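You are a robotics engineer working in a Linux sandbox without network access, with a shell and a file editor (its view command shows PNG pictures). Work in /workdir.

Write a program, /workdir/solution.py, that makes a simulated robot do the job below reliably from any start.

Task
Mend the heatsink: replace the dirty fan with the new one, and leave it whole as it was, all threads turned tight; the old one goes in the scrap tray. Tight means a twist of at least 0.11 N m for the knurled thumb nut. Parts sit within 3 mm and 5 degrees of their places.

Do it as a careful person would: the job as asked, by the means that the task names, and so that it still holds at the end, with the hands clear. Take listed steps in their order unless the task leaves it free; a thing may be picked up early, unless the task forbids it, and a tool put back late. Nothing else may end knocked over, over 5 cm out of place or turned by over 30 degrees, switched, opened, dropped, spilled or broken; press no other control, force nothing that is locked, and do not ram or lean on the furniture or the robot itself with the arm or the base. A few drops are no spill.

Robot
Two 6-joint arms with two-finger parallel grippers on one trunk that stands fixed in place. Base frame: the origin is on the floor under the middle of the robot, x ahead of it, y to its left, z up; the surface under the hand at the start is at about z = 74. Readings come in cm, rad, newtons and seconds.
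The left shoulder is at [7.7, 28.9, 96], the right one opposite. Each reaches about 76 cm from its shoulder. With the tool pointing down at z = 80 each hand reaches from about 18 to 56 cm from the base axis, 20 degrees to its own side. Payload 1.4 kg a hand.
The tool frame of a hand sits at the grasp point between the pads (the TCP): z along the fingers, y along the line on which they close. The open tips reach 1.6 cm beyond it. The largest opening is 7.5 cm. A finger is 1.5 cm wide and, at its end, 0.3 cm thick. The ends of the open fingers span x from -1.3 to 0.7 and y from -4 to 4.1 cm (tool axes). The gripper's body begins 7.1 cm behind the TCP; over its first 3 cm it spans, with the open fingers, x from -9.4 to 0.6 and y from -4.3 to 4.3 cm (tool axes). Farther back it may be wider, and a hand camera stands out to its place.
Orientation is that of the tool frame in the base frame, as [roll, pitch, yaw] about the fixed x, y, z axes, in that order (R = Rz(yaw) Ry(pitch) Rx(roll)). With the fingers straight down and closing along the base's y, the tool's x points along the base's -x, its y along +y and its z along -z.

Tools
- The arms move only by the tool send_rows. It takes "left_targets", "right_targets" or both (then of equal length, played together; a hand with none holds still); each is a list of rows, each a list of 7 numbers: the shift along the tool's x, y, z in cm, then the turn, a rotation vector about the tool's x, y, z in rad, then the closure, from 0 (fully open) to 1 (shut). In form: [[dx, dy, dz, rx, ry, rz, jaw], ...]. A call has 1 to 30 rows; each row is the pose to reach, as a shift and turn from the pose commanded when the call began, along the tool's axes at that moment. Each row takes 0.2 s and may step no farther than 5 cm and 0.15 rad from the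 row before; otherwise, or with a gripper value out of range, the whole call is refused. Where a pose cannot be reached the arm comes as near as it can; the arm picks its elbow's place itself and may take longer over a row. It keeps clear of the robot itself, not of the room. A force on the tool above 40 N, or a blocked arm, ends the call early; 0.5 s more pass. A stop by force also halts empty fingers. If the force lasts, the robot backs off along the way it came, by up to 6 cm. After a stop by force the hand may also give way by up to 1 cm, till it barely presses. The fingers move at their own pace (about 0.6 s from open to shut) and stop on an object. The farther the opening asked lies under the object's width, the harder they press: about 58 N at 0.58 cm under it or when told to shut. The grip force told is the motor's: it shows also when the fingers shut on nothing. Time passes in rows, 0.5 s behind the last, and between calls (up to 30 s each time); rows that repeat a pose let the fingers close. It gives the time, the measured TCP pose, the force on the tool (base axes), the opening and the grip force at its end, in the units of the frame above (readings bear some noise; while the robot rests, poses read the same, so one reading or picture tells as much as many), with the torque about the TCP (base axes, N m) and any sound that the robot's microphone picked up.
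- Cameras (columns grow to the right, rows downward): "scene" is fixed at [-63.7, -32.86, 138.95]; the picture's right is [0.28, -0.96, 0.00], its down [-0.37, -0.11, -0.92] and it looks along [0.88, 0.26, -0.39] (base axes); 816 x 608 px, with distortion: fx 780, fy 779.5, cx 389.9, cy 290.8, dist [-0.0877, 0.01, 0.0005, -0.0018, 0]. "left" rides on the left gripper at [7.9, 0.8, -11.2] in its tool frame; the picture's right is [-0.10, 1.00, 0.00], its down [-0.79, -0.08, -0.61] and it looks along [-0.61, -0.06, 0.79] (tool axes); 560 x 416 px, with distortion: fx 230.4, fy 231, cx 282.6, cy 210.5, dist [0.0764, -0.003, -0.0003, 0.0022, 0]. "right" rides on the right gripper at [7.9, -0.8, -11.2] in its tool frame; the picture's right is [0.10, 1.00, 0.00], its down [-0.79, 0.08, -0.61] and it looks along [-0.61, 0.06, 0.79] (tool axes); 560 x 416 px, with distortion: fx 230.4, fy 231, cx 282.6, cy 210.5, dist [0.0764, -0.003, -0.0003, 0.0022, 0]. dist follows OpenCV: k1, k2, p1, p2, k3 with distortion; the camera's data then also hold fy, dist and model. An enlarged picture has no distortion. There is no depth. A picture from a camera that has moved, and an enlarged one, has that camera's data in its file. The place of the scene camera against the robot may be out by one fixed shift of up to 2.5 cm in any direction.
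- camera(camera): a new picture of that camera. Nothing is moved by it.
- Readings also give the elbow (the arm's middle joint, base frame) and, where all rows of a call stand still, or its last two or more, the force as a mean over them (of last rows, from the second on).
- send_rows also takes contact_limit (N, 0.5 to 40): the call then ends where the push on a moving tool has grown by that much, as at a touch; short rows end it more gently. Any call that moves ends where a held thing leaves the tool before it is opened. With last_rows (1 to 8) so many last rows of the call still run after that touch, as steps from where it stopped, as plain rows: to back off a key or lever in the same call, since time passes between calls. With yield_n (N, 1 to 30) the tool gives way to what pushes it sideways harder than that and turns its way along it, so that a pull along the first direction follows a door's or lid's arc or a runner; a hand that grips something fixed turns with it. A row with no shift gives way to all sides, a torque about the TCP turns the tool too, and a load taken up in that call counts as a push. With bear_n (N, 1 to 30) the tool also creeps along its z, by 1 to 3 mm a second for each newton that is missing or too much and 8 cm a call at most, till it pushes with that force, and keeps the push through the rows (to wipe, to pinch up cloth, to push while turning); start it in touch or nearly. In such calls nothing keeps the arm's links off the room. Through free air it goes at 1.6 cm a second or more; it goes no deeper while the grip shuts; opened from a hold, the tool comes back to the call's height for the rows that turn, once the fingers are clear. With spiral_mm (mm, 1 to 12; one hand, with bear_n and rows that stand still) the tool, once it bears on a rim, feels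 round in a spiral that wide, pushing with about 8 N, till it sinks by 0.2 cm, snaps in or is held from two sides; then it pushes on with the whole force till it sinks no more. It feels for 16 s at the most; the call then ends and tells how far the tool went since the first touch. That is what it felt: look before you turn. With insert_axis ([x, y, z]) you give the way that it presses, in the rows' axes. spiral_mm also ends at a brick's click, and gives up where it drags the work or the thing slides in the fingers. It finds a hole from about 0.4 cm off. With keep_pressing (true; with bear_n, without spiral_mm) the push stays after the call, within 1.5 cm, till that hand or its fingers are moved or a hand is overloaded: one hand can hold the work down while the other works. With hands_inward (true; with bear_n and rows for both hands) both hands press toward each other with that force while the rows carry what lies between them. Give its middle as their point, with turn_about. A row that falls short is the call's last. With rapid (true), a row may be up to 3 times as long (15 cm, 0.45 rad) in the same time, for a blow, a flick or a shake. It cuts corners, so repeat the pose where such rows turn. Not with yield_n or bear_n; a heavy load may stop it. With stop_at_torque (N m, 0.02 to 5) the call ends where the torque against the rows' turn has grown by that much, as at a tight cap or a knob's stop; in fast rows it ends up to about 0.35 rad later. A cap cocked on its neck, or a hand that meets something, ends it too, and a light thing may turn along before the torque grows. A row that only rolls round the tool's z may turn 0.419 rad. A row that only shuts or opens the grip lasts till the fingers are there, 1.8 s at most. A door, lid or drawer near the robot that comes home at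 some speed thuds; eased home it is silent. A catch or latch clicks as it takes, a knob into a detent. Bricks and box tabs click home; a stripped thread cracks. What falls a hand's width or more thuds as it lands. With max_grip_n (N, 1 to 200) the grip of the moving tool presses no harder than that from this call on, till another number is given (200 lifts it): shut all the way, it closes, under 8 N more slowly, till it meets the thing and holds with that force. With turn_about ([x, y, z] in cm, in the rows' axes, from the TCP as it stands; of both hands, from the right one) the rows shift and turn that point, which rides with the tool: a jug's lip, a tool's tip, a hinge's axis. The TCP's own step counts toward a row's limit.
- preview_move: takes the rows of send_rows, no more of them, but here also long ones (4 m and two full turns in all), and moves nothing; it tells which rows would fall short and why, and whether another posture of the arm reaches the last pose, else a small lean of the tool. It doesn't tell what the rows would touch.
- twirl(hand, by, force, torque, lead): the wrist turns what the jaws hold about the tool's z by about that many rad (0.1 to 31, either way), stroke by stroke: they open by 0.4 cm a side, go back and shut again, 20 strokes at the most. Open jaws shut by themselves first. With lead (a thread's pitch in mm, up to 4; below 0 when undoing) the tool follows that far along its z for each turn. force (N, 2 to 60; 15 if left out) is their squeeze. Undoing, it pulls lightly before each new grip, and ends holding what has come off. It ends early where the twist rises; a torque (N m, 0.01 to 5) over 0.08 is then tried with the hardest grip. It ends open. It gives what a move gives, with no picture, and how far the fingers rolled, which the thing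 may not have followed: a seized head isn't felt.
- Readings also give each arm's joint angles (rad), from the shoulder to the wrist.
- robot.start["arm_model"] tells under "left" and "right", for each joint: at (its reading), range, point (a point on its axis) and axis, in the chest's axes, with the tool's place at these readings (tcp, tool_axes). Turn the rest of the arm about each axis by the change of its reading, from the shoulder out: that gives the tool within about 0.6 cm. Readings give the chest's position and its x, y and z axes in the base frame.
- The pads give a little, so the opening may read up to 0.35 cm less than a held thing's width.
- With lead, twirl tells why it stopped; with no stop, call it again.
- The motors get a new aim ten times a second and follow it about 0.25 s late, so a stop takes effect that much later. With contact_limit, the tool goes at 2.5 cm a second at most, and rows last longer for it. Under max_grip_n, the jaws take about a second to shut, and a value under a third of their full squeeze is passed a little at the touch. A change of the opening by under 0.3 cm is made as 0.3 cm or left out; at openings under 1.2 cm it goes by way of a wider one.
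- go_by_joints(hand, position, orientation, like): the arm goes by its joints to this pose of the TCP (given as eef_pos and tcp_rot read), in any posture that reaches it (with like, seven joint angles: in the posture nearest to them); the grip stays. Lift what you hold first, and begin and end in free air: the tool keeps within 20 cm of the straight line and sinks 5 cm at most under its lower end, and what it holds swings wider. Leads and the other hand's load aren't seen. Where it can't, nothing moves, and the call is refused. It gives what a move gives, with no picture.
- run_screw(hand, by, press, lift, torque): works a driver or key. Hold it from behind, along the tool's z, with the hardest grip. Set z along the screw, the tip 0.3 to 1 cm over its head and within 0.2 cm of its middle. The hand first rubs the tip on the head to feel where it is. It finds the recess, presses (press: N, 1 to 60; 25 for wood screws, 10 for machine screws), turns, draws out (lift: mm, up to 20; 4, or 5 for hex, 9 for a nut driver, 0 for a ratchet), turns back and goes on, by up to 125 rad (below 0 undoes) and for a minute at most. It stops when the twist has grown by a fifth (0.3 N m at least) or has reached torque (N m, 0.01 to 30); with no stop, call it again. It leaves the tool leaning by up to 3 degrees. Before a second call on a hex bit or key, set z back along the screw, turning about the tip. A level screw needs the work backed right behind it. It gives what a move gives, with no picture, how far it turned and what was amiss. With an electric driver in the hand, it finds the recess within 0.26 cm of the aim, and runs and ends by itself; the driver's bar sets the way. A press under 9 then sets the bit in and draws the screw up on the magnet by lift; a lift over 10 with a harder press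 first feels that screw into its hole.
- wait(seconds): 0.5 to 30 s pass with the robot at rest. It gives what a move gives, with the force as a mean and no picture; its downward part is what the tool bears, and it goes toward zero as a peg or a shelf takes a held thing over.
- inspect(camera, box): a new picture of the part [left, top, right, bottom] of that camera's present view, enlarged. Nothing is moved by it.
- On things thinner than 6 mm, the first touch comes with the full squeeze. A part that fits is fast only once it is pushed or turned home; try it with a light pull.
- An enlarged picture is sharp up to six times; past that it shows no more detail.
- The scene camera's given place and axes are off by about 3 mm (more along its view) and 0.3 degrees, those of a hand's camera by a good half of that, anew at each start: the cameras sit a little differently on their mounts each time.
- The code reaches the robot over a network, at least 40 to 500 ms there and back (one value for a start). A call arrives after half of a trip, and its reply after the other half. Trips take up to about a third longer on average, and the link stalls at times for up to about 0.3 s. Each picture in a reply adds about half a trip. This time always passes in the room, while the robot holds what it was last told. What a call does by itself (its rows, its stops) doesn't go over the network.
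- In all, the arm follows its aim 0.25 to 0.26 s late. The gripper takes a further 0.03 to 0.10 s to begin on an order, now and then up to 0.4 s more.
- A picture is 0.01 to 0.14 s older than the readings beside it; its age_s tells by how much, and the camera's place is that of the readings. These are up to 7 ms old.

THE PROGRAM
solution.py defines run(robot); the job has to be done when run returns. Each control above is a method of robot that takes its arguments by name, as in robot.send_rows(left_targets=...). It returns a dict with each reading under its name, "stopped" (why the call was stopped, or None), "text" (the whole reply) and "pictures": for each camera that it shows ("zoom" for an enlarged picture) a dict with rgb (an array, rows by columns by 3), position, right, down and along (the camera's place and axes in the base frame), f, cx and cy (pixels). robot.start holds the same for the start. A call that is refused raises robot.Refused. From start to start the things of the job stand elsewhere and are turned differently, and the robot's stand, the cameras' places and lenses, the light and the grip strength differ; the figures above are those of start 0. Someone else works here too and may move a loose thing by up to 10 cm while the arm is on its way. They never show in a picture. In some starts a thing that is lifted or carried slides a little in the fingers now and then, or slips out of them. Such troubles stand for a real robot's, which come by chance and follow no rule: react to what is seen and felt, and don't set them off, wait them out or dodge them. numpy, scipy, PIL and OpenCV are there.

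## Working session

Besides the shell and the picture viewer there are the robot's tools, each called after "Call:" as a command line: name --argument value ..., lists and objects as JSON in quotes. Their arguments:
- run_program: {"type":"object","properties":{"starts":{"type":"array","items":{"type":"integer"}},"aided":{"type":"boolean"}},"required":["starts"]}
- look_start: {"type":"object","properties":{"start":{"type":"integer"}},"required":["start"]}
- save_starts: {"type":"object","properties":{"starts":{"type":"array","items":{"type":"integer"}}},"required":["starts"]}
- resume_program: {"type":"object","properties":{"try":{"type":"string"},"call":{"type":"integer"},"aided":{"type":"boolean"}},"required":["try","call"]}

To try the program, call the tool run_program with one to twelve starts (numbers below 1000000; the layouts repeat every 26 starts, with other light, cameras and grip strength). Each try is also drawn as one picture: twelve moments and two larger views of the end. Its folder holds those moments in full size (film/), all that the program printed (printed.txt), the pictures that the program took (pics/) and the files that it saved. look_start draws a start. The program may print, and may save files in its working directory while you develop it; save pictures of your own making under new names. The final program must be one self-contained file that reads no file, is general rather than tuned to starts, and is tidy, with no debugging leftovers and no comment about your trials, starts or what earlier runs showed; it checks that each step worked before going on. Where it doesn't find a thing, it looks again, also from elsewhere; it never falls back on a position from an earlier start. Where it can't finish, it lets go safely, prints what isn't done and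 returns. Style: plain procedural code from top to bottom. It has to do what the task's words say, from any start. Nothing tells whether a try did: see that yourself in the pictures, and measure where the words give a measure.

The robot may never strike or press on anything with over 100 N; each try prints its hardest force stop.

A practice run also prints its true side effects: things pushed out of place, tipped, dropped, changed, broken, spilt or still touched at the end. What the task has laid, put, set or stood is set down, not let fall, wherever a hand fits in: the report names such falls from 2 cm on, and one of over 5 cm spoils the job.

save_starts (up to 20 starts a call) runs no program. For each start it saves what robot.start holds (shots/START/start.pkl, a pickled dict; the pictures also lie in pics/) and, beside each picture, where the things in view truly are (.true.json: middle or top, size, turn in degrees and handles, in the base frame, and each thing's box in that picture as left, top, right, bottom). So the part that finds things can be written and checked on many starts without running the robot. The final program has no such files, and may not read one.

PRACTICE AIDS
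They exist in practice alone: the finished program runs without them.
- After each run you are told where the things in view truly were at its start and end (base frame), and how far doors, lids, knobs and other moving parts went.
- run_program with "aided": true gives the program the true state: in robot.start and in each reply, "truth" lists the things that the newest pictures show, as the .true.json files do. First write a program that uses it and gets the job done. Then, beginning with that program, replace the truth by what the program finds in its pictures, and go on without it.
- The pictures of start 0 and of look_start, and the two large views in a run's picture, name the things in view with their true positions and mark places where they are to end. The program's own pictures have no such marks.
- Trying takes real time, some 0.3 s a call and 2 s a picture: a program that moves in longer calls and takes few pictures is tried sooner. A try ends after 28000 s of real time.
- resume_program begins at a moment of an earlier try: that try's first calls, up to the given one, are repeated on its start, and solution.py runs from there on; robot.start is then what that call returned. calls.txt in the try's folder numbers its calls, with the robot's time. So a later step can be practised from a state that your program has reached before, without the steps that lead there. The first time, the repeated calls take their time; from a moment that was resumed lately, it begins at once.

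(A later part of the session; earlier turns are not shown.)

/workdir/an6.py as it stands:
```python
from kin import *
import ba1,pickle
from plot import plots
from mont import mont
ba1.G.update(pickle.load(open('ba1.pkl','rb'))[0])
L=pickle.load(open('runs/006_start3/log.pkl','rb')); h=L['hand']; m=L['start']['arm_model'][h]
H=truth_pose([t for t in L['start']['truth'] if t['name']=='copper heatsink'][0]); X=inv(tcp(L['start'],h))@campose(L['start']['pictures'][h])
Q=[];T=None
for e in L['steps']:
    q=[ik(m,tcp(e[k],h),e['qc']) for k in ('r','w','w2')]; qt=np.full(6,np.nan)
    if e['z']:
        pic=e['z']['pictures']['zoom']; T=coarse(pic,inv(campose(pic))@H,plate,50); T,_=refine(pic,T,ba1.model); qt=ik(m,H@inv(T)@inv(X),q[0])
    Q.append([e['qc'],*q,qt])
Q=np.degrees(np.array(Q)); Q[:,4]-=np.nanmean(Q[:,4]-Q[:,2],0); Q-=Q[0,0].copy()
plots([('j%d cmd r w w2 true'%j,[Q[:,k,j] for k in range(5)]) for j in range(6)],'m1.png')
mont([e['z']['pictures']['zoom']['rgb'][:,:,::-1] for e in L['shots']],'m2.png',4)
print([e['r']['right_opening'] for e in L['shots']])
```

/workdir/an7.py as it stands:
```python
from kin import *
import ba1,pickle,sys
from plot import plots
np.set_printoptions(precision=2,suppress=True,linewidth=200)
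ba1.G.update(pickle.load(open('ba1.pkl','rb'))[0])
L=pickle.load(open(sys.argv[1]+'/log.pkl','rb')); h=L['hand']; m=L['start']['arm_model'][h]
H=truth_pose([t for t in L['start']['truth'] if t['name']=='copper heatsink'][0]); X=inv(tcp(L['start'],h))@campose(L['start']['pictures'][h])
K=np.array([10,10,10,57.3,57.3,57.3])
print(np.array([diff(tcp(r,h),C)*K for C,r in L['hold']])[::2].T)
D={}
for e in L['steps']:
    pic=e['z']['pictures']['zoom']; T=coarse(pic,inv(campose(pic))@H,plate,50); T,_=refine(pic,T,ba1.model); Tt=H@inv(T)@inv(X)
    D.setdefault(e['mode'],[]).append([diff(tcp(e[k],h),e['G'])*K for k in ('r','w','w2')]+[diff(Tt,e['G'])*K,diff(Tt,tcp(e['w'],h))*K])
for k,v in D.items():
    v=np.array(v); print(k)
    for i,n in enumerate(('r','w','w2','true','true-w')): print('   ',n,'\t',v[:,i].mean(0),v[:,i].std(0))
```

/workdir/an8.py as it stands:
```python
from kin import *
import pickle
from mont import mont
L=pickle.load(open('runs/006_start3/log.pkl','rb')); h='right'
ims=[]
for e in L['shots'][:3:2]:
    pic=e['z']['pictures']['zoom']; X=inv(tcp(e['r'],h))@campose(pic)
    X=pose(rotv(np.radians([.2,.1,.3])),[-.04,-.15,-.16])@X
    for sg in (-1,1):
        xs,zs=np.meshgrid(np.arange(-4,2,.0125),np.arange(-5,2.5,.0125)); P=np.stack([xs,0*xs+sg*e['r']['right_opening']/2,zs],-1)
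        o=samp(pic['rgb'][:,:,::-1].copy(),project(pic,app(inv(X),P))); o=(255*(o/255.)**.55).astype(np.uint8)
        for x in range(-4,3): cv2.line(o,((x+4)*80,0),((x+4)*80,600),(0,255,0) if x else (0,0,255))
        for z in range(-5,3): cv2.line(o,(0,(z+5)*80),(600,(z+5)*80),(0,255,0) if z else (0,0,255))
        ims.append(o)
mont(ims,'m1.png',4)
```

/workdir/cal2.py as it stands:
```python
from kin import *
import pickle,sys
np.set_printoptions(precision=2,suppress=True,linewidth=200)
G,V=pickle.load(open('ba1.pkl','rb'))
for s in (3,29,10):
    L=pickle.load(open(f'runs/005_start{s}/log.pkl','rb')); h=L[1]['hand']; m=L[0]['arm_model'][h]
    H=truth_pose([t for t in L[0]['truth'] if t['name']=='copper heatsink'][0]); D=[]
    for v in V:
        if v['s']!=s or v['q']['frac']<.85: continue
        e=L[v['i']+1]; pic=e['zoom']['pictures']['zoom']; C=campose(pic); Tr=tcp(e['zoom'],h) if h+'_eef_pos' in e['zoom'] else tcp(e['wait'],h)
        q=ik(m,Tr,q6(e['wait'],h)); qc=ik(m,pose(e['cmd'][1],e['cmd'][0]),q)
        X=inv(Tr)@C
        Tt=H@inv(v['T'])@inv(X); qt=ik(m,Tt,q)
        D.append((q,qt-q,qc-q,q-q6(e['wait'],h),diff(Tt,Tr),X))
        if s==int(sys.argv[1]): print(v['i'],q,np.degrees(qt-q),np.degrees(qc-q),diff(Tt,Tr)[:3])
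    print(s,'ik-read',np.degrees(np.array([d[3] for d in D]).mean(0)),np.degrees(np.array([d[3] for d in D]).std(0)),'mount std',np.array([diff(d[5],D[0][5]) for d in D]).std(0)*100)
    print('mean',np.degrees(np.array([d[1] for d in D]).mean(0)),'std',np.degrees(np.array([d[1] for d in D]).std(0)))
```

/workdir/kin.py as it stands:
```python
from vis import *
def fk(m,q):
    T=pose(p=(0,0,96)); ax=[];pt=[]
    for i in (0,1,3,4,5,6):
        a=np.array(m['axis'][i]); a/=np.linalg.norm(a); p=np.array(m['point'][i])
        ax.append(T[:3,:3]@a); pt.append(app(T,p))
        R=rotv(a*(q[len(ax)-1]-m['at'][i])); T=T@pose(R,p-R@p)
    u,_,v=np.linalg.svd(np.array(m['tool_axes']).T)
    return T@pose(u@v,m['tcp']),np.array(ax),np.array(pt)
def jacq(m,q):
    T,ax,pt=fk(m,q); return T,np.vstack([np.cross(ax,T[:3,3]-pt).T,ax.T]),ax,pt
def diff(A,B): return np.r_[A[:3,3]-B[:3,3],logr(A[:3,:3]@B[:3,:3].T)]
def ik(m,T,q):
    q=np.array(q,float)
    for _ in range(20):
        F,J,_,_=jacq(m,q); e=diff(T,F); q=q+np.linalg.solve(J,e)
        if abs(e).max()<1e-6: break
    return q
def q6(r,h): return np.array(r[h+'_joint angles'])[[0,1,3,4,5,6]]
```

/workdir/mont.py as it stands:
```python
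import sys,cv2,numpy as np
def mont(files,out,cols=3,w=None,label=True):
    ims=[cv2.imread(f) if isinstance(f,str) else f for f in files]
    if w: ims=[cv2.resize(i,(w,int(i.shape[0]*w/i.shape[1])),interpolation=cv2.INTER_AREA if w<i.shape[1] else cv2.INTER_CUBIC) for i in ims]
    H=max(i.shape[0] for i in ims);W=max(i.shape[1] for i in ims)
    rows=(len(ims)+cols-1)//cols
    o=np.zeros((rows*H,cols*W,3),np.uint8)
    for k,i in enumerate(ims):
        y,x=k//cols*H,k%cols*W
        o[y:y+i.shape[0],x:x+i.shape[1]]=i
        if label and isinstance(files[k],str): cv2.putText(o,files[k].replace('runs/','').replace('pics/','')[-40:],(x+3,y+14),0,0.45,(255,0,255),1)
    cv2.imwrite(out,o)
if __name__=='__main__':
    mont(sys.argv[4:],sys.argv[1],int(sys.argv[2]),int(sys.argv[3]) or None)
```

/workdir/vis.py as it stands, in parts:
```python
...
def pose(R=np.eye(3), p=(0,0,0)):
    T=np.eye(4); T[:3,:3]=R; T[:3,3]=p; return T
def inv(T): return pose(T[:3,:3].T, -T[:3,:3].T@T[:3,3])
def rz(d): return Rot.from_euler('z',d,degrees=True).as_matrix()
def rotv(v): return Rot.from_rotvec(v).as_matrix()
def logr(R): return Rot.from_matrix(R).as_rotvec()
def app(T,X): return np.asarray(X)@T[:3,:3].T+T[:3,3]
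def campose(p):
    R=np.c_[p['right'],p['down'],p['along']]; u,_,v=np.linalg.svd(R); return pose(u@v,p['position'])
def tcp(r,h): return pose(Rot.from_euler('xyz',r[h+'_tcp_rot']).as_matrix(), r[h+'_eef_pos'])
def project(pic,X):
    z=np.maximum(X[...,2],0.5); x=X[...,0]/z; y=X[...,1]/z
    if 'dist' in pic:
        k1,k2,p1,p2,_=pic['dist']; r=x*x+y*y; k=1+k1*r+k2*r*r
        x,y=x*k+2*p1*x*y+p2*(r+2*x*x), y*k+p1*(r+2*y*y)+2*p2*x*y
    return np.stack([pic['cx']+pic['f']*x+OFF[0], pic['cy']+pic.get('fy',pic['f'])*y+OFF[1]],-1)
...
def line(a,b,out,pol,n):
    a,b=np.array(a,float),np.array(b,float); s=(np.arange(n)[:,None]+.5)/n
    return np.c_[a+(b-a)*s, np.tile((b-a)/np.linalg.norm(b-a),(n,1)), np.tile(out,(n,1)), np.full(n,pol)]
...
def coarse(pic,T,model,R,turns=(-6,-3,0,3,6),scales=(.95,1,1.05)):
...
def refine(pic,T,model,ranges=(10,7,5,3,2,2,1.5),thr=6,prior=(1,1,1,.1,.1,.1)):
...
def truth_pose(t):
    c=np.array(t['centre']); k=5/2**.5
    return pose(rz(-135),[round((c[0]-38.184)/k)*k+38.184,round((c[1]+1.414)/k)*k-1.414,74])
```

```bash
cd /workdir; cat cv1.py; cat fing.py; cat exp.py; cat ba1.py | head -80
```

```text
from kin import *
import pickle
np.set_printoptions(precision=2,suppress=True,linewidth=200)
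G,V=pickle.load(open('ba1.pkl','rb'))
MOUNT={3:[0,.194,.039],29:[.2,-.025,-.237],10:[-.1,.014,.029]}
def feats(m,q,a):
    T,J,ax,pt=jacq(m,q); p=T[:3,3]-[42,0,80]; d=np.radians
    lever=np.cross(pt[5]-pt,[0,0,-1.]); lever=(lever*ax).sum(1)
    W=np.eye(6); W[:3,3:]=np.cross(np.eye(3),p).T
    B=np.zeros((6,6)); B[:3,:3]=T[:3,:3]; B[3:,3:]=T[:3,:3]
    return np.c_[J*d(2),J*(q-[.5,.7,1.2,1.3,1.57,0])*d(a[0]),J*lever*d(a[1]),W*[.8,.8,.8,d(a[2]),d(a[2]),d(1)],B*[.05,.05,.05,d(a[3]),d(a[3]),d(a[3])]],J
for a in ([.5,.03,.5,.3,0],[.2,.03,.5,.3,0],[.2,.1,.5,.3,0],[.5,.1,.5,.3,0],[.2,.1,.2,.3,0],[.2,.1,1,.3,0],[.2,.1,.5,.3,.14],[.2,.03,.5,.3,.14]):
  for n in (1,4,25):
    errs=[]
    for s in (3,29,10):
        L=pickle.load(open(f'runs/005_start{s}/log.pkl','rb')) if s not in globals().setdefault('LL',{}) else LL[s]; LL[s]=L; h=L[1]['hand']; m=L[0]['arm_model'][h]
        H=truth_pose([t for t in L[0]['truth'] if t['name']=='copper heatsink'][0]); D=[]
        for v in V:
            if v['s']!=s or v['q']['frac']<.88: continue
            e=L[v['i']+1]; pic=e['zoom']['pictures']['zoom']; Tr=tcp(e['wait'],h); q=ik(m,Tr,q6(e['wait'],h)); qc=ik(m,pose(e['cmd'][1],e['cmd'][0]),q)
            Tt=H@inv(v['T'])@inv(campose(pic))@Tr@pose(p=MOUNT[s]); F,J=feats(m,q,a)
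            D.append((F,diff(Tt,Tr)+J[:,0]*np.radians(a[4])*np.tanh(np.degrees(qc-q)[0]/.1),np.diag([.03,.03,.02,.0015,.0015,.001])**2+np.outer(J[:,0],J[:,0])*np.radians(.13 if a[4]==0 else .05)**2))
        rng=np.random.default_rng(0)
        for rep in range(10):
            p=rng.permutation(len(D)); A=np.eye(30); b=np.zeros(30)
            for i in p[:n]: F,y,C=D[i]; A+=F.T@np.linalg.solve(C,F); b+=F.T@np.linalg.solve(C,y)
            w=np.linalg.solve(A,b); errs+=[D[i][1]-D[i][0]@w for i in p[n:]]
    print(a,n,np.sqrt((np.array(errs)**2).mean(0))*[10,10,10,57,57,57])
from kin import *
import pickle
from mont import mont
np.set_printoptions(precision=3,suppress=True,linewidth=200)
V=np.array([[-4.06,.14,-2.6],[-1.68,0,0.08],[-.45,0,1.45],[.58,0,1.45],[.65,.17,1.5],[.7,.72,-1.6],[.75,2.2,-4.6]])
SEG=[(0,1,-1,16),(1,2,-1,10),(2,3,-1,8),(4,5,1,16),(5,6,1,20)]
def fingers(w,V):
    E=[]
    for s in (-1,1):
        P=(V+[0,w/2,0])*[1,s,1]
        for a,b,o,n in SEG:
            d=(P[b]-P[a])*.06; E.append(line(P[a]+d,P[b]-d,(0,o*s,0),1,n))
    E=np.vstack(E); return np.c_[E,np.arange(len(E))]
if __name__=='__main__':
  views=[]
  L=pickle.load(open('runs/006_start3/log.pkl','rb'))
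  for e in L['shots']:
    pic=e['z']['pictures']['zoom']; w=e['r']['right_opening']
    if w>3: views.append(dict(key=(3,'right'),pic=pic,w=w,X=inv(campose(pic))@tcp(e['r'],'right')))
  for s in range(32):
    d=pickle.load(open(f'shots/{s}/start.pkl','rb'))
    for h in ('left','right'): views.append(dict(key=(s,h),pic=d['pictures'][h],w=7.49,X=inv(campose(d['pictures'][h]))@tcp(d,h)))
  M=np.array([diff(inv(v['X']),inv(views[0]['X'])) for v in views if v['key'][1]=='right'][7:]); print('given mount std',M.std(0)*[1,1,1,57,57,57])
  keys=sorted({v['key'] for v in views}); D={k:np.zeros(6) for k in keys}; V0=V.copy()
  for it,R in enumerate((6,6,5,5,4,4,4,3,3,3,2,2,2,2,1.5,1.5,1,1,1)):
    N=21+6*len(keys); H=np.zeros((N,N)); b=np.zeros(N); sg=np.r_[np.full(21,.3),np.tile([.17,.17,.17,.003,.003,.003],len(keys))]; sg[[7,10]]=.05
    x0=np.r_[(V-V0).ravel(),np.concatenate([D[k] for k in keys])]; H+=np.diag(1/sg**2)*.25; b-=x0/sg**2*.25; rs=[]
    for v in views:
        pic=v['pic']; T=nudge(v['X'],D[v['key']]); E=fingers(v['w'],V); uv,n,ok=image_edges(pic,T,E); k=pic['f']/230
        d,g,_=seek(cv2.GaussianBlur(gray(pic),(0,0),.7),uv,n,E[:,9],R*k,10); ok&=g; w=ok/(1+(d/(R*k*.4))**2)**2
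        Jv=np.stack([((project(pic,app(T,fingers(v['w'],V+e.reshape(7,3)*1e-4)[:,:3]))-uv)*n).sum(1)/1e-4 for e in np.eye(21)],1)
        J=np.c_[Jv,jac(pic,T,E[:,:3],n)]; i=np.r_[0:21,21+6*keys.index(v['key'])+np.arange(6)]
        H[np.ix_(i,i)]+=(J.T*w)@J; b[i]+=(J.T*w)@d; rs.append(d[ok&(abs(d)<1)]); v['T']=T
    x=np.linalg.solve(H,b); V=V+x[:21].reshape(7,3)
    for j,k in enumerate(keys): D[k]=D[k]+x[21+6*j:27+6*j]
  print(np.concatenate(rs).std(),len(np.concatenate(rs))/len(views)/len(E)); print(repr(V))
  for h in ('left','right'): A=np.array([D[k] for k in keys if k[1]==h])*[1,1,1,57,57,57]; print(h,A.mean(0),A.std(0))
  for k in ((3,'right'),(29,'right'),(10,'left')): print(k,D[k])
  mont([draw(v['pic'],v['T'],fingers(v['w'],V),2)[150:650] for v in views[0:3:2]]+[draw(v['pic'],v['T'],fingers(v['w'],V),3)[400:900,300:1420] for v in views[10:12]],'m1.png',2,900)
def run(robot):
    th = {t['name']: t for t in robot.start['truth']}
    H = truth_pose(th['copper heatsink']); h=H[:3,3]
    hand = 'right' if h[1] < 0 else 'left'; other = 'left' if hand == 'right' else 'right'; sg = 1 if hand == 'right' else -1
    m=robot.start['arm_model'][hand]; X=inv(tcp(robot.start,hand))@campose(robot.start['pictures'][hand])
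    log = dict(start=robot.start,hand=hand,steps=[],hold=[])
    goto(robot,other,pose(down(0),[30, sg*35, 100]))
    C=C0=pose(down(45*sg),h+[0,0,15]); r=goto(robot,hand,C); q0=ik(m,C,q6(r,hand))
    for k in range(20): log['hold'].append((C,robot.wait(seconds=.5)))
    rng=np.random.default_rng(0)
    def send(Ts,**kw):
        nonlocal C
        r=robot.send_rows(**{hand+'_targets':[row(C,T,0) for T in Ts]},**kw); C=Ts[-1]; return r
    up=lambda T,z:pose(T[:3,:3],T[:3,3]+[0,0,z])
    for mode in ('fast','med','slow','crawl','dither','dither2','limit','hold'):
        for k in range(10):
            G=pose(C0[:3,:3],C0[:3,3]+rng.uniform(-.2,.2,3)); q=ik(m,G,q0)
            send([up(G,1),up(G,2),up(G,2)]); kw={}
            if mode=='fast': Ts=[up(G,1),G]
            if mode=='med': Ts=[up(G,z) for z in np.linspace(2,0,7)[1:]]
            if mode=='slow': Ts=[up(G,z) for z in np.linspace(2,0,15)[1:]]
            if mode=='crawl': Ts=[up(G,z) for z in np.linspace(2,0,31)[1:]]
            if mode=='limit': Ts=[up(G,z) for z in np.linspace(2,0,7)[1:]]; kw=dict(contact_limit=10)
            if mode=='hold': Ts=[up(G,z) for z in np.linspace(2,0,7)[1:]]+[G]*20
            if mode=='dither': Ts=[up(G,1)]+[fk(m,q+np.radians(a*(-1)**i*np.array([.6,1,-1,1,1,1])))[0] for i,a in enumerate(np.linspace(1.5,0,16))]
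            if mode=='dither2': Ts=[up(G,1)]+[fk(m,q+np.radians(a*(-1)**(i//2)*np.array([.6,1,-1,1,1,1])))[0] for i,a in enumerate(np.linspace(1.2,0,28))]
            r=send(Ts,**kw); w=robot.wait(seconds=.5); z=zoom_at(robot,hand,tcp(w,hand),X,cube(h+[0,0,3],8,8,3))
            w2=robot.wait(seconds=3)
            log['steps'].append(dict(mode=mode,G=G,r=r,w=w,z=z,w2=w2))
    pickle.dump(log, open('log.pkl', 'wb'))
from vis import *
import vis,pickle
from scipy.optimize import least_squares
from mont import mont
np.set_printoptions(precision=3,suppress=True,linewidth=200)
G=dict(h=1.0,z0=.4,a=8,b=6.5,ze=9.14,ro=.465,ri=.21,rn=.9,zn=11.1,zr=9.45,r1=.58,r2=1.12,r3=1.65,r4=2.2,ox=0,oy=0)
def full(eye,G):
    E=[]
    a,b=G['a'],G['b']
    for o,t,d,l in (((1,0,0),(0,1,0),a,6.5),((-1,0,0),(0,1,0),a,6.5),((0,1,0),(1,0,0),b,8),((0,-1,0),(1,0,0),b,8)):
        o,t=np.array(o),np.array(t); c=o*d+[0,0,G['z0'] if eye@o>d else G['h']]
        E.append(line(c-t*(l-.4),c+t*(l-.4),o,1,50))
    E=np.vstack(E); v=~hidden(E[:,:3],eye,[((-4.2,-4,1),(4.2,4,6)),((-3.5,-3.5,1),(3.5,3.5,11.3))])
    F=np.vstack([circle((x,-x,G['ze']),G[k],p,16) for x in (-2.5,2.5) for k,p in (('ro',-1),('ri',1))])
    w=(F[:,9]==1)|(((eye-F[:,:3])*F[:,6:9]).sum(1)<1)
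    N=np.vstack([circle((x,x,G['zn']),G['rn'],0,30) for x in (-2.5,2.5)]); u=((eye-N[:,:3])*N[:,6:9]).sum(1)<0
    A=np.vstack([E,F,N]); return np.c_[A,np.arange(len(A))],np.r_[v,w,u]
def model(eye):
    A,v=full(eye,G); return A[v]
if __name__=='__main__':
  views=[]
  for s in (3,29,10):
    L=pickle.load(open(f'runs/005_start{s}/log.pkl','rb')); C=pickle.load(open(f'cal{s}.pkl','rb'))
    for i,(e,c) in enumerate(zip(L[1:],C)):
        if c[1]['frac']>.85: views.append(dict(s=s,i=i,pic=e['zoom']['pictures']['zoom'],T=c[0]))
  keys=['h','z0','a','b','ze','ro','ri','rn','zn','ox','oy']; sig=np.array([1,1,.002,.05,.05,1,1,1,.05,3,3])
  g0=np.array([G[k] for k in keys])
  for it in range(8):
    Hs=np.diag(1/sig**2)*.04; bs=Hs@(g0-np.array([G[k] for k in keys])); rs=[]
    for v in views:
        v['T'],q=refine(v['pic'],v['T'],model,ranges=(7,5,3,2,1.5) if it<3 else (2,1.5)); v['q']=q
        if q['frac']<.7: continue
        m=q['inl']; idx=q['E'][m,10].astype(int); eye=inv(v['T'])[:3,3]; n=q['nrm'][m]
        f=lambda G:(( q['q'][m]-project(v['pic'],app(v['T'],full(eye,G)[0][idx,:3]))-[G['ox']-OX[0],G['oy']-OX[1]])*n).sum(1)
        OX=[G['ox'],G['oy']]; r=f(G); Jg=np.stack([(r-f({**G,k:G[k]+1e-4}))/1e-4 for k in keys],1); Jp=jac(v['pic'],v['T'],q['E'][m,:3],n)
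        P=np.eye(len(r))-Jp@np.linalg.solve(Jp.T@Jp+np.eye(6)*1e-3,Jp.T); Hs+=Jg.T@P@Jg; bs+=Jg.T@P@r; rs.append(r)
    Hs[-1,-1]+=1e6;Hs[-2,-2]+=1e6
    dx=np.linalg.solve(Hs,bs)
    for k,d in zip(keys,dx): G[k]+=d
    print(len(rs),np.concatenate(rs).std(),{k:round(float(G[k]),3) for k in keys})
  pickle.dump((G,[{k:v[k] for k in ('s','i','T','q')} for v in views]),open('ba1.pkl','wb'))
```

View /workdir/start0/pics/000_scene.png

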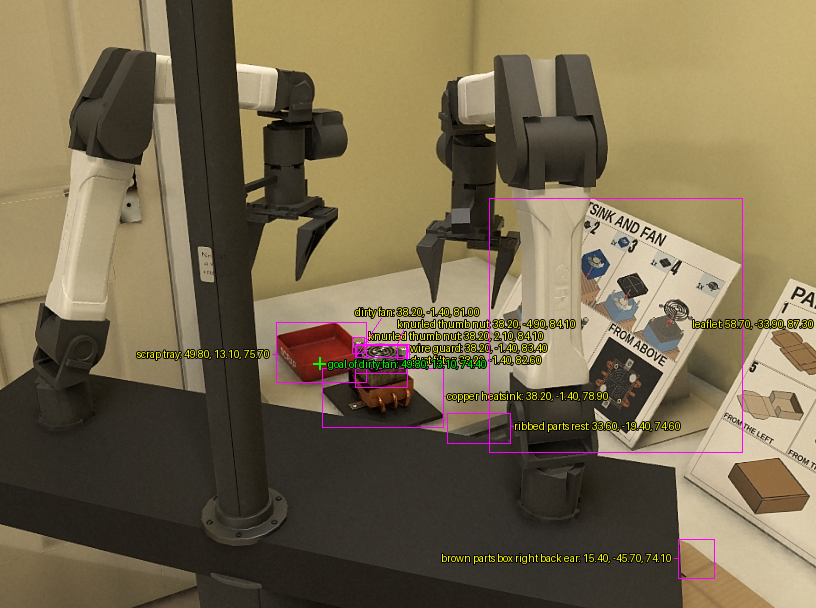

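```bash
cd /workdir; python3 - <<'E'
import pickle,json
d=pickle.load(open('runs/007_start3/log.pkl','rb'))
for t in d['start']['truth']: print(t)
print(d['start']['arm_model']['right'])
E
ls runs runs/007_start3; cat mont.py
```

```text
{'name': 'new fan', 'centre': [22.9, -13.7, 75.2], 'size': [6.0, 6.0, 2.5], 'yaw': 98.0, 'tilt': 0, 'foot_top_z': [74.0, 76.5]}
{'name': 'dust filter', 'centre': [41.7, -4.9, 82.6], 'size': [6.0, 6.0, 0.7], 'yaw': -135.0, 'tilt': 0, 'foot_top_z': [82.3, 83.0]}
{'name': 'wire guard', 'centre': [41.7, -4.9, 83.4], 'size': [5.9, 5.9, 0.8], 'yaw': -135.0, 'tilt': 0, 'foot_top_z': [83.0, 83.8]}
{'name': 'knurled thumb nut', 'centre': [41.7, -1.4, 84.1], 'size': [1.8, 1.8, 2.0], 'yaw': -135.0, 'tilt': 0, 'foot_top_z': [83.1, 85.1]}
{'name': 'knurled thumb nut', 'centre': [41.7, -8.5, 84.1], 'size': [1.8, 1.8, 2.0], 'yaw': -135.0, 'tilt': 0, 'foot_top_z': [83.1, 85.1]}
{'name': 'dirty fan', 'centre': [41.7, -4.9, 81.0], 'size': [6.0, 6.0, 2.5], 'yaw': -135.0, 'tilt': 0, 'foot_top_z': [79.8, 82.3]}
{'name': 'cool scrap', 'top': [53.4, 9.6, 74.4], 'size': [12.4, 11.4], 'yaw': -135.0}
{'name': 'ribbed parts rest', 'centre': [37.1, -23.0, 74.6], 'size': [9.0, 18.0, 1.2], 'yaw': -135.0, 'tilt': 0, 'foot_top_z': [74.0, 75.2]}
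{'name': 'copper heatsink', 'centre': [41.7, -4.9, 78.9], 'size': [16.0, 13.0, 9.8], 'yaw': -135.0, 'tilt': 0, 'foot_top_z': [74.0, 83.8]}
{'name': 'brown parts box lid flap', 'centre': [24.0, -27.6, 74.1], 'handles': [[25.0, -26.6, 74.1]], 'moves': 'turns', 'axis': [0.71, -0.71, 0.0], 'pivot': [22.6, -29.1, 74.1], 'now': 0.0, 'shut_open': [90.0, 0.0]}
{'name': 'scrap tray', 'centre': [53.4, 9.6, 75.7], 'size': [13.0, 12.0, 3.5], 'yaw': -135.0, 'tilt': 0, 'foot_top_z': [74.0, 77.5]}
{'name': 'brown parts box lid', 'centre': [17.5, -34.1, 74.1], 'moves': 'turns', 'axis': [0.71, -0.71, 0.0], 'pivot': [12.4, -39.2, 74.1], 'now': 0.0, 'shut_open': [90.0, 0.0]}
{'name': 'brown parts box left lid wing', 'centre': [10.2, -26.4, 74.1], 'handles': [[10.0, -24.4, 74.1]], 'moves': 'turns', 'axis': [0.71, 0.71, 0.0], 'pivot': [11.4, -28.0, 74.1], 'now': 0.0, 'shut_open': [90.0, 0.0]}
{'name': 'brown parts box right lid wing', 'centre': [25.3, -41.4, 74.1], 'handles': [[27.2, -41.7, 74.1]], 'moves': 'turns', 'axis': [-0.71, -0.71, 0.0], 'pivot': [23.7, -40.3, 74.1], 'now': 0.0, 'shut_open': [90.0, 0.0]}
{'name': 'leaflet', 'centre': [69.7, -30.3, 87.3], 'size': [42.0, 19.3, 26.5], 'yaw': -130.0, 'tilt': 0, 'foot_top_z': [74.0, 100.5]}
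{'at': [0.48782, 0.18134, 0.0, 1.6071, 1.34792, 1.56329, 0.48852], 'range': [[-2.58309, 3.01942], [-1.53589, 2.05949], [0.0, 0.0], [0.03491, 3.05433], [-1.53589, 1.53589], [0.03491, 3.10669], [-2.05949, 2.05949]], 'point': [[6.0, -30.0, -4.09], [7.77, -29.06, 0.0], [7.77, -29.06, 0.0], [11.97, -26.83, 25.97], [34.24, -15.01, 26.54], [37.77, -13.14, 19.16], [34.28, -14.96, 15.61]], 'axis': [[0.0, 0.0, 1.0], [-0.4688, 0.8833, 0.0], [0.0, 0.0, 0.0], [-0.4688, 0.8833, 0.0], [-0.4688, 0.8833, 0.0], [-0.8833, -0.4688, -0.0053], [0.0012, 0.009, -1.0]], 'slides': [False, False, False, False, False, False, False], 'tcp': [29.9, -14.84, 2.5], 'tool_axes': [[-1.0, 0.0007, -0.0012], [0.0006, 1.0, 0.009], [0.0012, 0.009, -1.0]]}
runs:
003_start3
004_start10
004_start29
004_start3
005_start10
005_start29
005_start3
006_start3
007_start3

runs/007_start3:
calls.txt
film
film.png
log.pkl
pics
printed.txt
solution.py
import sys,cv2,numpy as np
def mont(files,out,cols=3,w=None,label=True):
    ims=[cv2.imread(f) if isinstance(f,str) else f for f in files]
    if w: ims=[cv2.resize(i,(w,int(i.shape[0]*w/i.shape[1])),interpolation=cv2.INTER_AREA if w<i.shape[1] else cv2.INTER_CUBIC) for i in ims]
    H=max(i.shape[0] for i in ims);W=max(i.shape[1] for i in ims)
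    rows=(len(ims)+cols-1)//cols
    o=np.zeros((rows*H,cols*W,3),np.uint8)
    for k,i in enumerate(ims):
        y,x=k//cols*H,k%cols*W
        o[y:y+i.shape[0],x:x+i.shape[1]]=i
        if label and isinstance(files[k],str): cv2.putText(o,files[k].replace('runs/','').replace('pics/','')[-40:],(x+3,y+14),0,0.45,(255,0,255),1)
    cv2.imwrite(out,o)
if __name__=='__main__':
    mont(sys.argv[4:],sys.argv[1],int(sys.argv[2]),int(sys.argv[3]) or None)
```

```bash
cd /workdir; mkdir -p old; mv an6.py an7.py an8.py cal1.py cal2.py cal3.py cal*.pkl look1.py summ.py summ2.py old/; cp exp.py old/exp7.py
cat > core.py <<'E'
from kin import *
import pickle
np.set_printoptions(precision=2,suppress=True,linewidth=200)
rad=np.radians
S={}
HANDS=('left','right')
FV=np.array([[-4.005,0.118,-2.648],[-1.639,-0.029,0.071],[-0.369,-0.059,1.304],[0.616,-0.031,1.401],[0.776,0.115,1.49],[0.771,0.644,-1.435],[0.788,1.99,-4.686]])
def fingers(w):
    E=[]
    for s in (-1,1):
        P=(FV+[0,w/2,0])*[1,s,1]
        for a,b,o,n in [(0,1,-1,16),(1,2,-1,10),(2,3,-1,8),(4,5,1,16),(5,6,1,20)]:
            d=(P[b]-P[a])*.06; E.append(line(P[a]+d,P[b]-d,(0,o*s,0),1,n))
    return np.vstack(E)
def down(yaw, tilt=0):
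    return rz(yaw) @ rotv([0,-rad(tilt),0]) @ np.diag([-1., 1, -1])
def up(T,z): return pose(T[:3,:3],T[:3,3]+[0,0,z])
def shift(T,e): return pose(rotv(e[3:])@T[:3,:3],T[:3,3]+e[:3])
def cube(c,a,b=None,h=None): return np.array(c)+np.array([[x*a,y*(b or a),z*(h or a)] for x in(-1,1) for y in (-1,1) for z in (-1,1)])
def setup(robot):
    S.update(robot=robot,w=np.zeros(63),P=np.eye(63),log=[])
    for i,h in enumerate(HANDS):
        r=robot.start; pic=r['pictures'][h]
        S[h]=dict(name=h,model=r['arm_model'][h],cols=slice(30*i,30*i+30),cmd=tcp(r,h),jaw=0.,lens=pic,cam=inv(tcp(r,h))@campose(pic))
    note(robot.start)
def note(r):
    S['last']=r
    for h in HANDS:
        S[h].update(read=tcp(r,h),q=q6(r,h),opening=r[h+'_opening'])
    return r
def call(name,**kw):
    r=note(getattr(S['robot'],name)(**kw)); S['log'].append(dict(name=name,kw=kw,r=r,cmd={h:S[h]['cmd'] for h in HANDS})); return r
def feats(arm,q):
    T,J,ax,pt=jacq(arm['model'],q); p=T[:3,3]-[42,0,80]
    lever=(np.cross(pt[5]-pt,[0,0,-1.])*ax).sum(1)
    W=np.eye(6); W[:3,3:]=np.cross(np.eye(3),p).T
    B=np.kron(np.eye(2),T[:3,:3]); F=np.zeros((6,63))
    F[:,arm['cols']]=np.c_[J*rad(2),J*(q-[.5 if arm['name']=='right' else -.5,.7,1.2,1.3,1.57,0])*rad(.2),J*lever*rad(.06),W*[.5,.5,.5,rad(.5),rad(.5),rad(.5)],B*[.05,.05,.05,rad(.3),rad(.3),rad(.3)]]
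    return F,J
def where(arm):
    q=ik(arm['model'],arm['read'],arm['q']); F,J=feats(arm,q)
    slack=-rad(.14)*np.tanh(np.linalg.solve(J,diff(arm['cmd'],arm['read']))[0]/rad(.1))
    return shift(arm['read'],F@S['w']+J[:,0]*slack)
def solve(arm,T):
    m=arm['model']; b=np.array(m['point'][0]); d=T[:3,3]-b; a=np.arctan2(d[1],d[0]); y=np.arctan2(-T[1,0],-T[0,0])
    return ik(m,T,[a,.6,1.3,1.2,1.57,(a-y+np.pi)%(2*np.pi)-np.pi])
def aim(arm,T):
    C=T
    for _ in range(2): C=shift(T,-feats(arm,solve(arm,C))[0]@S['w'])
    return C
def sink_pose():
    x=S['w'][60:]; return shift(S['sink'],[x[0],x[1],0,0,0,x[2]*rad(3)])
def fly(arm,T):
    C=aim(arm,T); r=call('go_by_joints',hand=arm['name'],position=C[:3,3].tolist(),orientation=Rot.from_matrix(C[:3,:3]).as_euler('xyz').tolist()); arm['cmd']=C; return r
def send(arm,Cs,jaw=None,**kw):
    if jaw is not None: arm['jaw']=jaw
    A=inv(arm['cmd']); rows=[[*map(float,(A@C)[:3,3]),*map(float,logr((A@C)[:3,:3])),float(arm['jaw'])] for C in Cs]
    r=call('send_rows',**{arm['name']+'_targets':rows},**kw)
    arm['cmd']=arm['read'] if r['stopped'] or 'bear_n' in kw else Cs[-1]
    return r
def path(A,B,step=1.5):
    e=diff(B,A); n=int(max(np.linalg.norm(e[:3])/step,np.linalg.norm(e[3:])/.12))+1
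    return [shift(A,e*(k+1)/n) for k in range(n)]
def move(arm,T,step=1.5,jaw=None,**kw):
    Cs=path(arm['cmd'],aim(arm,T),step)
    for i in range(0,len(Cs),30):
        r=send(arm,Cs[i:i+30],jaw,**kw)
        if r['stopped']: break
    return r
def grip(arm,opening,**kw): return send(arm,[arm['cmd']],1-opening/7.5,**kw)
def look(arm,pts):
    uv=project(arm['lens'],app(inv(where(arm)@arm['cam']),pts)); lo=np.clip(uv.min(0),0,[520,376]); hi=np.clip(uv.max(0),lo+40,[560,416])
    pic=call('inspect',camera=arm['name'],box=[int(v) for v in (*lo,*hi)])['pictures']['zoom']
    turn=inv(campose(arm['lens']))@tcp(S['robot'].start,arm['name'])@inv(arm['read'])@campose(pic); turn[:3,3]=0
    pic['mount']=arm['cam']@turn; pic['T']=where(arm)@pic['mount']; S['log'][-1]['pic']=pic; return pic
def calibrate(arm):
    pic=look(arm,app(where(arm),cube([-1,0,-1],2.5,arm['opening']/2+2,3)))
    X,q=refine(pic,inv(pic['mount']),lambda eye:fingers(arm['opening']),ranges=(12,9,6,4,3,2,1.5),thr=10,prior=(.4,.4,.4,.006,.006,.006))
    print('mount',arm['name'],diff(inv(X),pic['mount'])*[1,1,1,57,57,57],q['frac'])
    if q['frac']>.6: arm['cam']=inv(X)@inv(pic['mount'])@arm['cam']
def learn(arm,seen):
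    T=where(arm); F,J=feats(arm,arm['q']); d=T[:3,3]-sink_pose()[:3,3]
    F[:,60:]=-np.array([[1,0,0,0,0,0],[0,1,0,0,0,0],np.array([-d[1],d[0],0,0,0,1])*rad(3)]).T
    C=np.diag([.03,.03,.02,.0015,.0015,.001])**2+np.outer(J[:,0],J[:,0])*rad(.05)**2
    S['P'][60:,60:]+=np.diag([.01,.01,.01])**2
    K=S['P']@F.T@np.linalg.inv(F@S['P']@F.T+C); e=diff(sink_pose()@seen,T)
    S['w']=S['w']+K@e; S['P']=S['P']-K@F@S['P']; return e
def see_sink(arm,model=None,wide=False):
    model=model or plate
    pic=look(arm,app(sink_pose(),cube([0,0,2],8.7,7.2,2))); X=inv(pic['T'])@sink_pose()
    if wide: X=coarse(pic,X,model,45)
    X,q=refine(pic,X,model); e=None
    if q['frac']>.7: e=learn(arm,inv(X)@inv(pic['mount']))*[10,10,10,57,57,57]
    print('sink',arm['name'],'%.2f %d'%(q['frac'],q['n']),e); return e
def settle(arm,T,tol=.07,tries=4):
    for k in range(tries):
        e=diff(T,where(arm))
        if np.linalg.norm(e[:2])<tol and abs(e[2])<2*tol: break
        send(arm,[shift(arm['cmd'],e*.8)]*2)
    print('settle',k,diff(T,where(arm))*[10,10,10,57,57,57])
def truth(name,k=0): return [t for t in S['last'].get('truth',[]) if t['name']==name]
def view(arm,target,yaw,pitch,dist):
    z=rz(yaw)@rotv([0,rad(pitch),0])@[1,0,0]; x=rz(yaw)@[0,-1,0]
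    return pose(np.c_[x,np.cross(z,x),z],np.array(target)-z*dist)@inv(arm['cam'])
def margin(arm,T):
    q=solve(arm,T); R=np.array(arm['model']['range'])[[0,1,3,4,5,6]]
    if abs(diff(fk(arm['model'],q)[0],T)).max()>1e-3: return -1
    return min((q-R[:,0]).min(),(R[:,1]-q).min())
E
cat > mk.sh <<'E'
(cat vis.py; grep -v "^from vis" kin.py; grep -v "^from kin" core.py; cat exp.py) > solution.py
E
cat > exp.py <<'E'
def run(robot):
    try: main(robot)
    finally: pickle.dump(dict(start=robot.start,log=S['log']),open('log.pkl','wb'))
def main(robot):
    setup(robot); L,R=S['left'],S['right']
    S['sink']=H=truth_pose(truth('copper heatsink')[0]); h=H[:3,3]
    fly(L,pose(down(0),[28,30,100]))
    fly(R,pose(down(45),h+[0,0,19])); calibrate(R); see_sink(R,wide=True)
    for yaw,z in ((90,17),(0,17),(45,15)):
        move(R,pose(down(yaw),h+[0,0,z])); see_sink(R)
    for sgn in (1,-1):
        n=app(sink_pose(),[2.5*sgn,2.5*sgn,11.75]); G=pose(down(45),n)
        move(R,up(G,3),jaw=1-3.4/7.5); see_sink(R); move(R,G,.5); see_sink(R); settle(R,G); look(R,cube(n,3))
        for k in range(3):
            r=call('twirl',hand='right',by=-31,lead=-.7,force=15); R['cmd']=R['read']; print(r['text']); print(diff(where(R),G)*[10,10,10,57,57,57])
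            look(R,cube(n,3)); print(truth('knurled thumb nut'))
            if R['opening']<2: break
        R['jaw']=1
        move(R,up(where(R),3),.5); look(R,cube(n,3)); print(truth('knurled thumb nut'))
        break
    move(R,pose(down(45),h+[0,-12,14]))
    for tgt,dist in ((where(R)[:3,3]-[0,0,2],15),(n-[0,0,2],15)):
        T=view(L,tgt,-50,25,dist); print(margin(L,T),T[:3,3])
        T[2,3]+=0
    T=pose(down(-45,35),h+[-2,6,14]); print(margin(L,T)); fly(L,T); 
    call('camera',camera='left'); look(L,cube(n-[0,0,2],3)); look(L,cube(where(R)[:3,3]-[0,0,2],3))
E
sh mk.sh; python3 -c "import solution"
```

```text
(no output)
```

Call:
run_program --starts '[3]' --aided true

```text
start 3: the program crashed; ended at 4 s after 3 calls; force stops 0; side effects: none; picture: runs/008_start3/film.png
truly, at the start (base frame, cm): new fan middle [22.9, -13.7, 75.2], turned 98.0 degrees; dust filter middle [41.7, -4.9, 82.6], turned -135.0 degrees; wire guard middle [41.7, -4.9, 83.4], turned -135.0 degrees; knurled thumb nut middle [41.7, -1.4, 84.1], turned -135.0 degrees; knurled thumb nut middle [41.7, -8.5, 84.1], turned -135.0 degrees; dirty fan middle [41.7, -4.9, 81.0], turned -135.0 degrees; cool scrap top [53.4, 9.6, 74.4], turned -135.0 degrees; ribbed parts rest middle [37.1, -23.0, 74.6], turned -135.0 degrees; copper heatsink middle [41.7, -4.9, 78.9], turned -135.0 degrees; brown parts box lid flap middle [24.0, -27.6, 74.1], turned to 0.0 degrees (shut 90.0, open 0.0); scrap tray middle [53.4, 9.6, 75.7], turned -135.0 degrees; brown parts box lid middle [17.5, -34.1, 74.1], turned to 0.0 degrees (shut 90.0, open 0.0); brown parts box left lid wing middle [10.2, -26.4, 74.1], turned to 0.0 degrees (shut 90.0, open 0.0); brown parts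 box right lid wing middle [25.3, -41.4, 74.1], turned to 0.0 degrees (shut 90.0, open 0.0); leaflet middle [69.7, -30.3, 87.3], turned -130.0 degrees
truly, at the end (base frame, cm): new fan middle [22.9, -13.7, 75.2], turned 98.0 degrees; dust filter middle [41.7, -4.9, 82.6], turned -135.0 degrees; wire guard middle [41.7, -4.9, 83.4], turned -135.0 degrees; knurled thumb nut middle [41.7, -1.4, 84.1], turned -135.0 degrees; knurled thumb nut middle [41.7, -8.5, 84.1], turned -135.0 degrees; dirty fan middle [41.7, -4.9, 81.0], turned -135.0 degrees; cool scrap top [53.4, 9.6, 74.4], turned -135.0 degrees; copper heatsink middle [41.7, -4.9, 78.9], turned -135.0 degrees; ribbed parts rest middle [37.1, -23.0, 74.6], turned -135.0 degrees; scrap tray middle [53.4, 9.6, 75.7], turned -135.0 degrees; brown parts box lid flap middle [24.0, -27.6, 74.1], turned to 0.0 degrees (shut 90.0, open 0.0); leaflet middle [69.7, -30.3, 87.3], turned -130.0 degrees; brown parts box lid middle [17.5, -34.1, 74.1], turned to 0.0 degrees (shut 90.0, open 0.0); brown parts box left lid wing middle [10.2, -26.4, 74.1], turned to 0.0 degrees (shut 90.0, open 0.0); brown parts box right lid wing middle [25.3, -41.4, 74.1], turned to 0.0 degrees (shut 90.0, open 0.0)
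truly, parts that move: brown parts box lid flap turns from 90 (shut) to 0 (open) degrees: 0 at the start, 0 to 0 on the way, 0 at the end; brown parts box lid turns from 90 (shut) to 0 (open) degrees: 0 at the start, 0 to 0 on the way, 0 at the end; brown parts box left lid wing turns from 90 (shut) to 0 (open) degrees: 0 at the start, 0 to 0 on the way, 0 at the end; brown parts box right lid wing turns from 90 (shut) to 0 (open) degrees: 0 at the start, 0 to 0 on the way, 0 at the end
Traceback (most recent call last):
  File "solution.py", line 225, in run
    try: main(robot)
         ~~~~^^^^^^^
  File "solution.py", line 231, in main
    fly(R,pose(down(45),h+[0,0,19])); calibrate(R); see_sink(R,wide=True)
                                      ~~~~~~~~~^^^
  File "solution.py", line 192, in calibrate
    pic=look(arm,app(where(arm),cube([-1,0,-1],2.5,arm['opening']/2+2,3)))
  File "solution.py", line 188, in look
    pic=call('inspect',camera=arm['name'],box=[int(v) for v in (*lo,*hi)])['pictures']['zoom']
        ~~~~^^^^^^^^^^^^^^^^^^^^^^^^^^^^^^^^^^^^^^^^^^^^^^^^^^^^^^^^^^^^^^
  File "solution.py", line 147, in call
    r=note(getattr(S['robot'],name)(**kw)); S['log'].append(dict(name=name,kw=kw,r=r,cmd={h:S[h]['cmd'] for h in HANDS})); return r
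  File "solution.py", line 144, in note
    S[h].update(read=tcp(r,h),q=q6(r,h),opening=r[h+'_opening'])
                     ~~~^^^^^
  File "solution.py", line 13, in tcp
    def tcp(r,h): return pose(Rot.from_euler('xyz',r[h+'_tcp_rot']).as_matrix(), r[h+'_eef_pos'])
                                                   ~^^^^^^^^^^^^^^
KeyError: 'left_tcp_rot'
```

```bash
cd /workdir; python3 - <<'E'
import re
s=open('core.py').read()
s=s.replace("""    for h in HANDS:
        S[h].update(read""","""    for h in HANDS:
        if h+'_tcp_rot' in r: S[h].update(read""")
open('core.py','w').write(s)
E
sh mk.sh
```

```text
(no output)
```

Call:
run_program --starts '[3]' --aided true

```text
start 3: the program ran to its end; ended at 63 s after 25 calls; force stops 0; side effects: cool sink was pushed out of place; cool nut is still touched; picture: runs/009_start3/film.png
truly, at the start (base frame, cm): new fan middle [22.9, -13.7, 75.2], turned 98.0 degrees; dust filter middle [41.7, -4.9, 82.6], turned -135.0 degrees; wire guard middle [41.7, -4.9, 83.4], turned -135.0 degrees; knurled thumb nut middle [41.7, -1.4, 84.1], turned -135.0 degrees; knurled thumb nut middle [41.7, -8.5, 84.1], turned -135.0 degrees; dirty fan middle [41.7, -4.9, 81.0], turned -135.0 degrees; cool scrap top [53.4, 9.6, 74.4], turned -135.0 degrees; ribbed parts rest middle [37.1, -23.0, 74.6], turned -135.0 degrees; copper heatsink middle [41.7, -4.9, 78.9], turned -135.0 degrees; brown parts box lid flap middle [24.0, -27.6, 74.1], turned to 0.0 degrees (shut 90.0, open 0.0); scrap tray middle [53.4, 9.6, 75.7], turned -135.0 degrees; brown parts box lid middle [17.5, -34.1, 74.1], turned to 0.0 degrees (shut 90.0, open 0.0); brown parts box left lid wing middle [10.2, -26.4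, 74.1], turned to 0.0 degrees (shut 90.0, open 0.0); brown parts box right lid wing middle [25.3, -41.4, 74.1], turned to 0.0 degrees (shut 90.0, open 0.0); leaflet middle [69.7, -30.3, 87.3], turned -130.0 degrees
truly, at the end (base frame, cm): new fan middle [22.9, -13.7, 75.2], turned 98.0 degrees; dust filter middle [43.7, -11.6, 82.6], turned -132.0 degrees; wire guard middle [43.7, -11.6, 83.4], turned -132.0 degrees; knurled thumb nut middle [43.5, -8.0, 84.1], turned -132.0 degrees; knurled thumb nut middle [43.8, -15.1, 84.1], turned -159.0 degrees; dirty fan middle [43.7, -11.6, 81.0], turned -132.0 degrees; cool scrap top [53.4, 9.6, 74.4], turned -135.0 degrees; copper heatsink middle [43.7, -11.6, 78.9], turned -132.0 degrees; ribbed parts rest middle [37.1, -23.0, 74.6], turned -135.0 degrees; scrap tray middle [53.4, 9.6, 75.7], turned -135.0 degrees; brown parts box lid flap middle [24.0, -27.6, 74.1], turned to 0.0 degrees (shut 90.0, open 0.0); leaflet middle [69.7, -30.3, 87.3], turned -130.0 degrees; brown parts box right lid wing middle [25.3, -41.4, 74.1], turned to 0.0 degrees (shut 90.0, open 0.0); brown parts box lid middle [17.5, -34.1, 74.1], turned to 0.0 degrees (shut 90.0, open 0.0); brown parts box back wall middle [10.7, -41.0, 74.1], turned to -0.0 degrees (shut 90.0, open 0.0); brown parts box right back ear middle [18.9, -49.3, 74.1], turned to 0.0 degrees (shut 90.0, open 0.0)
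truly, parts that move: brown parts box lid flap turns from 90 (shut) to 0 (open) degrees: 0 at the start, 0 to 0 on the way, 0 at the end; brown parts box lid turns from 90 (shut) to 0 (open) degrees: 0 at the start, 0 to 0 on the way, 0 at the end; brown parts box left lid wing turns from 90 (shut) to 0 (open) degrees: 0 at the start, 0 to 0 on the way, 0 at the end; brown parts box right lid wing turns from 90 (shut) to 0 (open) degrees: 0 at the start, 0 to 0 on the way, 0 at the end; brown parts box right back ear turns from 90 (shut) to 0 (open) degrees: 0 at the start, 0 to 0 on the way, 0 at the end; brown parts box back wall turns from 90 (shut) to 0 (open) degrees: -0 at the start, -0 to -0 on the way, -0 at the end
mount right [ 0.02 -0.14 -0.    0.1   0.02  0.09] 0.9856115107913669
sink right 1.00 157 [ 2.32 -6.12 -0.11  0.18  1.61 -2.07]
sink right 1.00 130 [-2.15 -1.22 -1.09 -0.16 -0.38  0.  ]
sink right 1.00 120 [-1.84  2.23 -0.33 -1.16 -0.72  0.08]
sink right 1.00 127 [ 1.64 -0.98 -0.51  0.11  0.37 -0.07]
sink right 0.90 120 [ 0.54  1.02  1.09 -0.11  0.32  0.04]
sink right 0.82 107 [ 2.74 -0.09 -0.01 -0.05  0.11 -0.04]
settle 1 [-0.32 -0.25  0.5  -0.08  0.31 -0.08]
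clock: 52.0
left_eef_pos: [28.17, 30.12, 99.92]
left_tcp_rot: [3.136, 0.0, 3.141]
left_wrist_force: [0.1, 0.2, 0.7]
left_torque: [0.02, -0.05, -0.01]
left_opening: 7.49
left_finger_force: 0.0
left_joint angles: [-0.002, -0.024, 0.0, 1.773, 1.391, 1.576, 0.0]
left_elbow: [7.4, 30.0, 122.4]
right_eef_pos: [41.79, -7.86, 85.88]
right_tcp_rot: [-3.128, -0.016, -0.579]
right_wrist_force: [-5.4, -3.7, -0.4]
right_torque: [0.12, -0.19, 0.0]
right_opening: 1.71
right_finger_force: 13.5
right_joint angles: [0.656, 0.567, 0.0, 1.583, 0.972, 1.581, -1.906]
right_elbow: [18.81, -20.1, 118.28]
chest position: [0.01, 0.02, 96.01]
chest axes: [[1.0, 0.0, 0.0], [0.0, 1.0, 0.0], [0.0, 0.0, 1.0]]
fingers rolled: -1.1
strokes: 4
stopped: the arm has no room for the strokes
[ -3.47   4.66  -1.51   0.6    0.37 100.71]
[{'name': 'knurled thumb nut', 'centre': [41.7, -1.4, 84.1], 'size': [1.8, 1.8, 2.0], 'yaw': -135.0, 'tilt': 0, 'foot_top_z': [83.1, 85.1]}, {'name': 'knurled thumb nut', 'centre': [41.7, -8.5, 84.2], 'size': [1.8, 1.8, 2.0], 'yaw': -75.0, 'tilt': 0, 'foot_top_z': [83.2, 85.2]}]
[{'name': 'knurled thumb nut', 'centre': [41.4, -1.3, 84.3], 'size': [1.8, 1.8, 2.0], 'yaw': -141.0, 'tilt': 2, 'foot_top_z': [83.3, 85.3]}, {'name': 'knurled thumb nut', 'centre': [40.7, -8.3, 84.5], 'size': [1.8, 1.8, 2.0], 'yaw': -73.0, 'tilt': 2, 'foot_top_z': [83.4, 85.5]}]
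-1175.7454298835687 [ 41.66 -14.28  85.  ]
-1 [40.21 -8.21 84.92]
-3.9614885175985215
```

```bash
cd /workdir; cat runs/009_start3/calls.txt | cut -c1-200; ls runs/009_start3/pics | grep png; python3 mont.py m1.png 3 560 $(ls runs/009_start3/pics/*.png | tail -9)
```

```text
1 1.3 s go_by_joints
2 3.0 s go_by_joints
3 3.5 s inspect
4 4.1 s inspect
5 6.7 s send_rows
6 7.1 s inspect
7 11.0 s send_rows
8 11.5 s inspect
9 14.2 s send_rows
10 14.6 s inspect
11 16.4 s send_rows
12 16.8 s inspect
13 19.4 s send_rows
14 19.8 s inspect
15 21.3 s send_rows
16 21.7 s inspect
17 52.0 s twirl
18 52.4 s inspect
19 54.9 s send_rows
20 55.3 s inspect
21 59.4 s send_rows
22 61.0 s go_by_joints
23 61.4 s camera
24 62.0 s inspect
25 62.6 s inspect
000_left.png
000_right.png
000_scene.png
003_zoom.png
004_zoom.png
007_zoom.png
009_zoom.png
012_zoom.png
014_zoom.png
017_zoom.png
019_zoom.png
022_zoom.png
024_zoom.png
028_left.png
029_zoom.png
030_zoom.png
```

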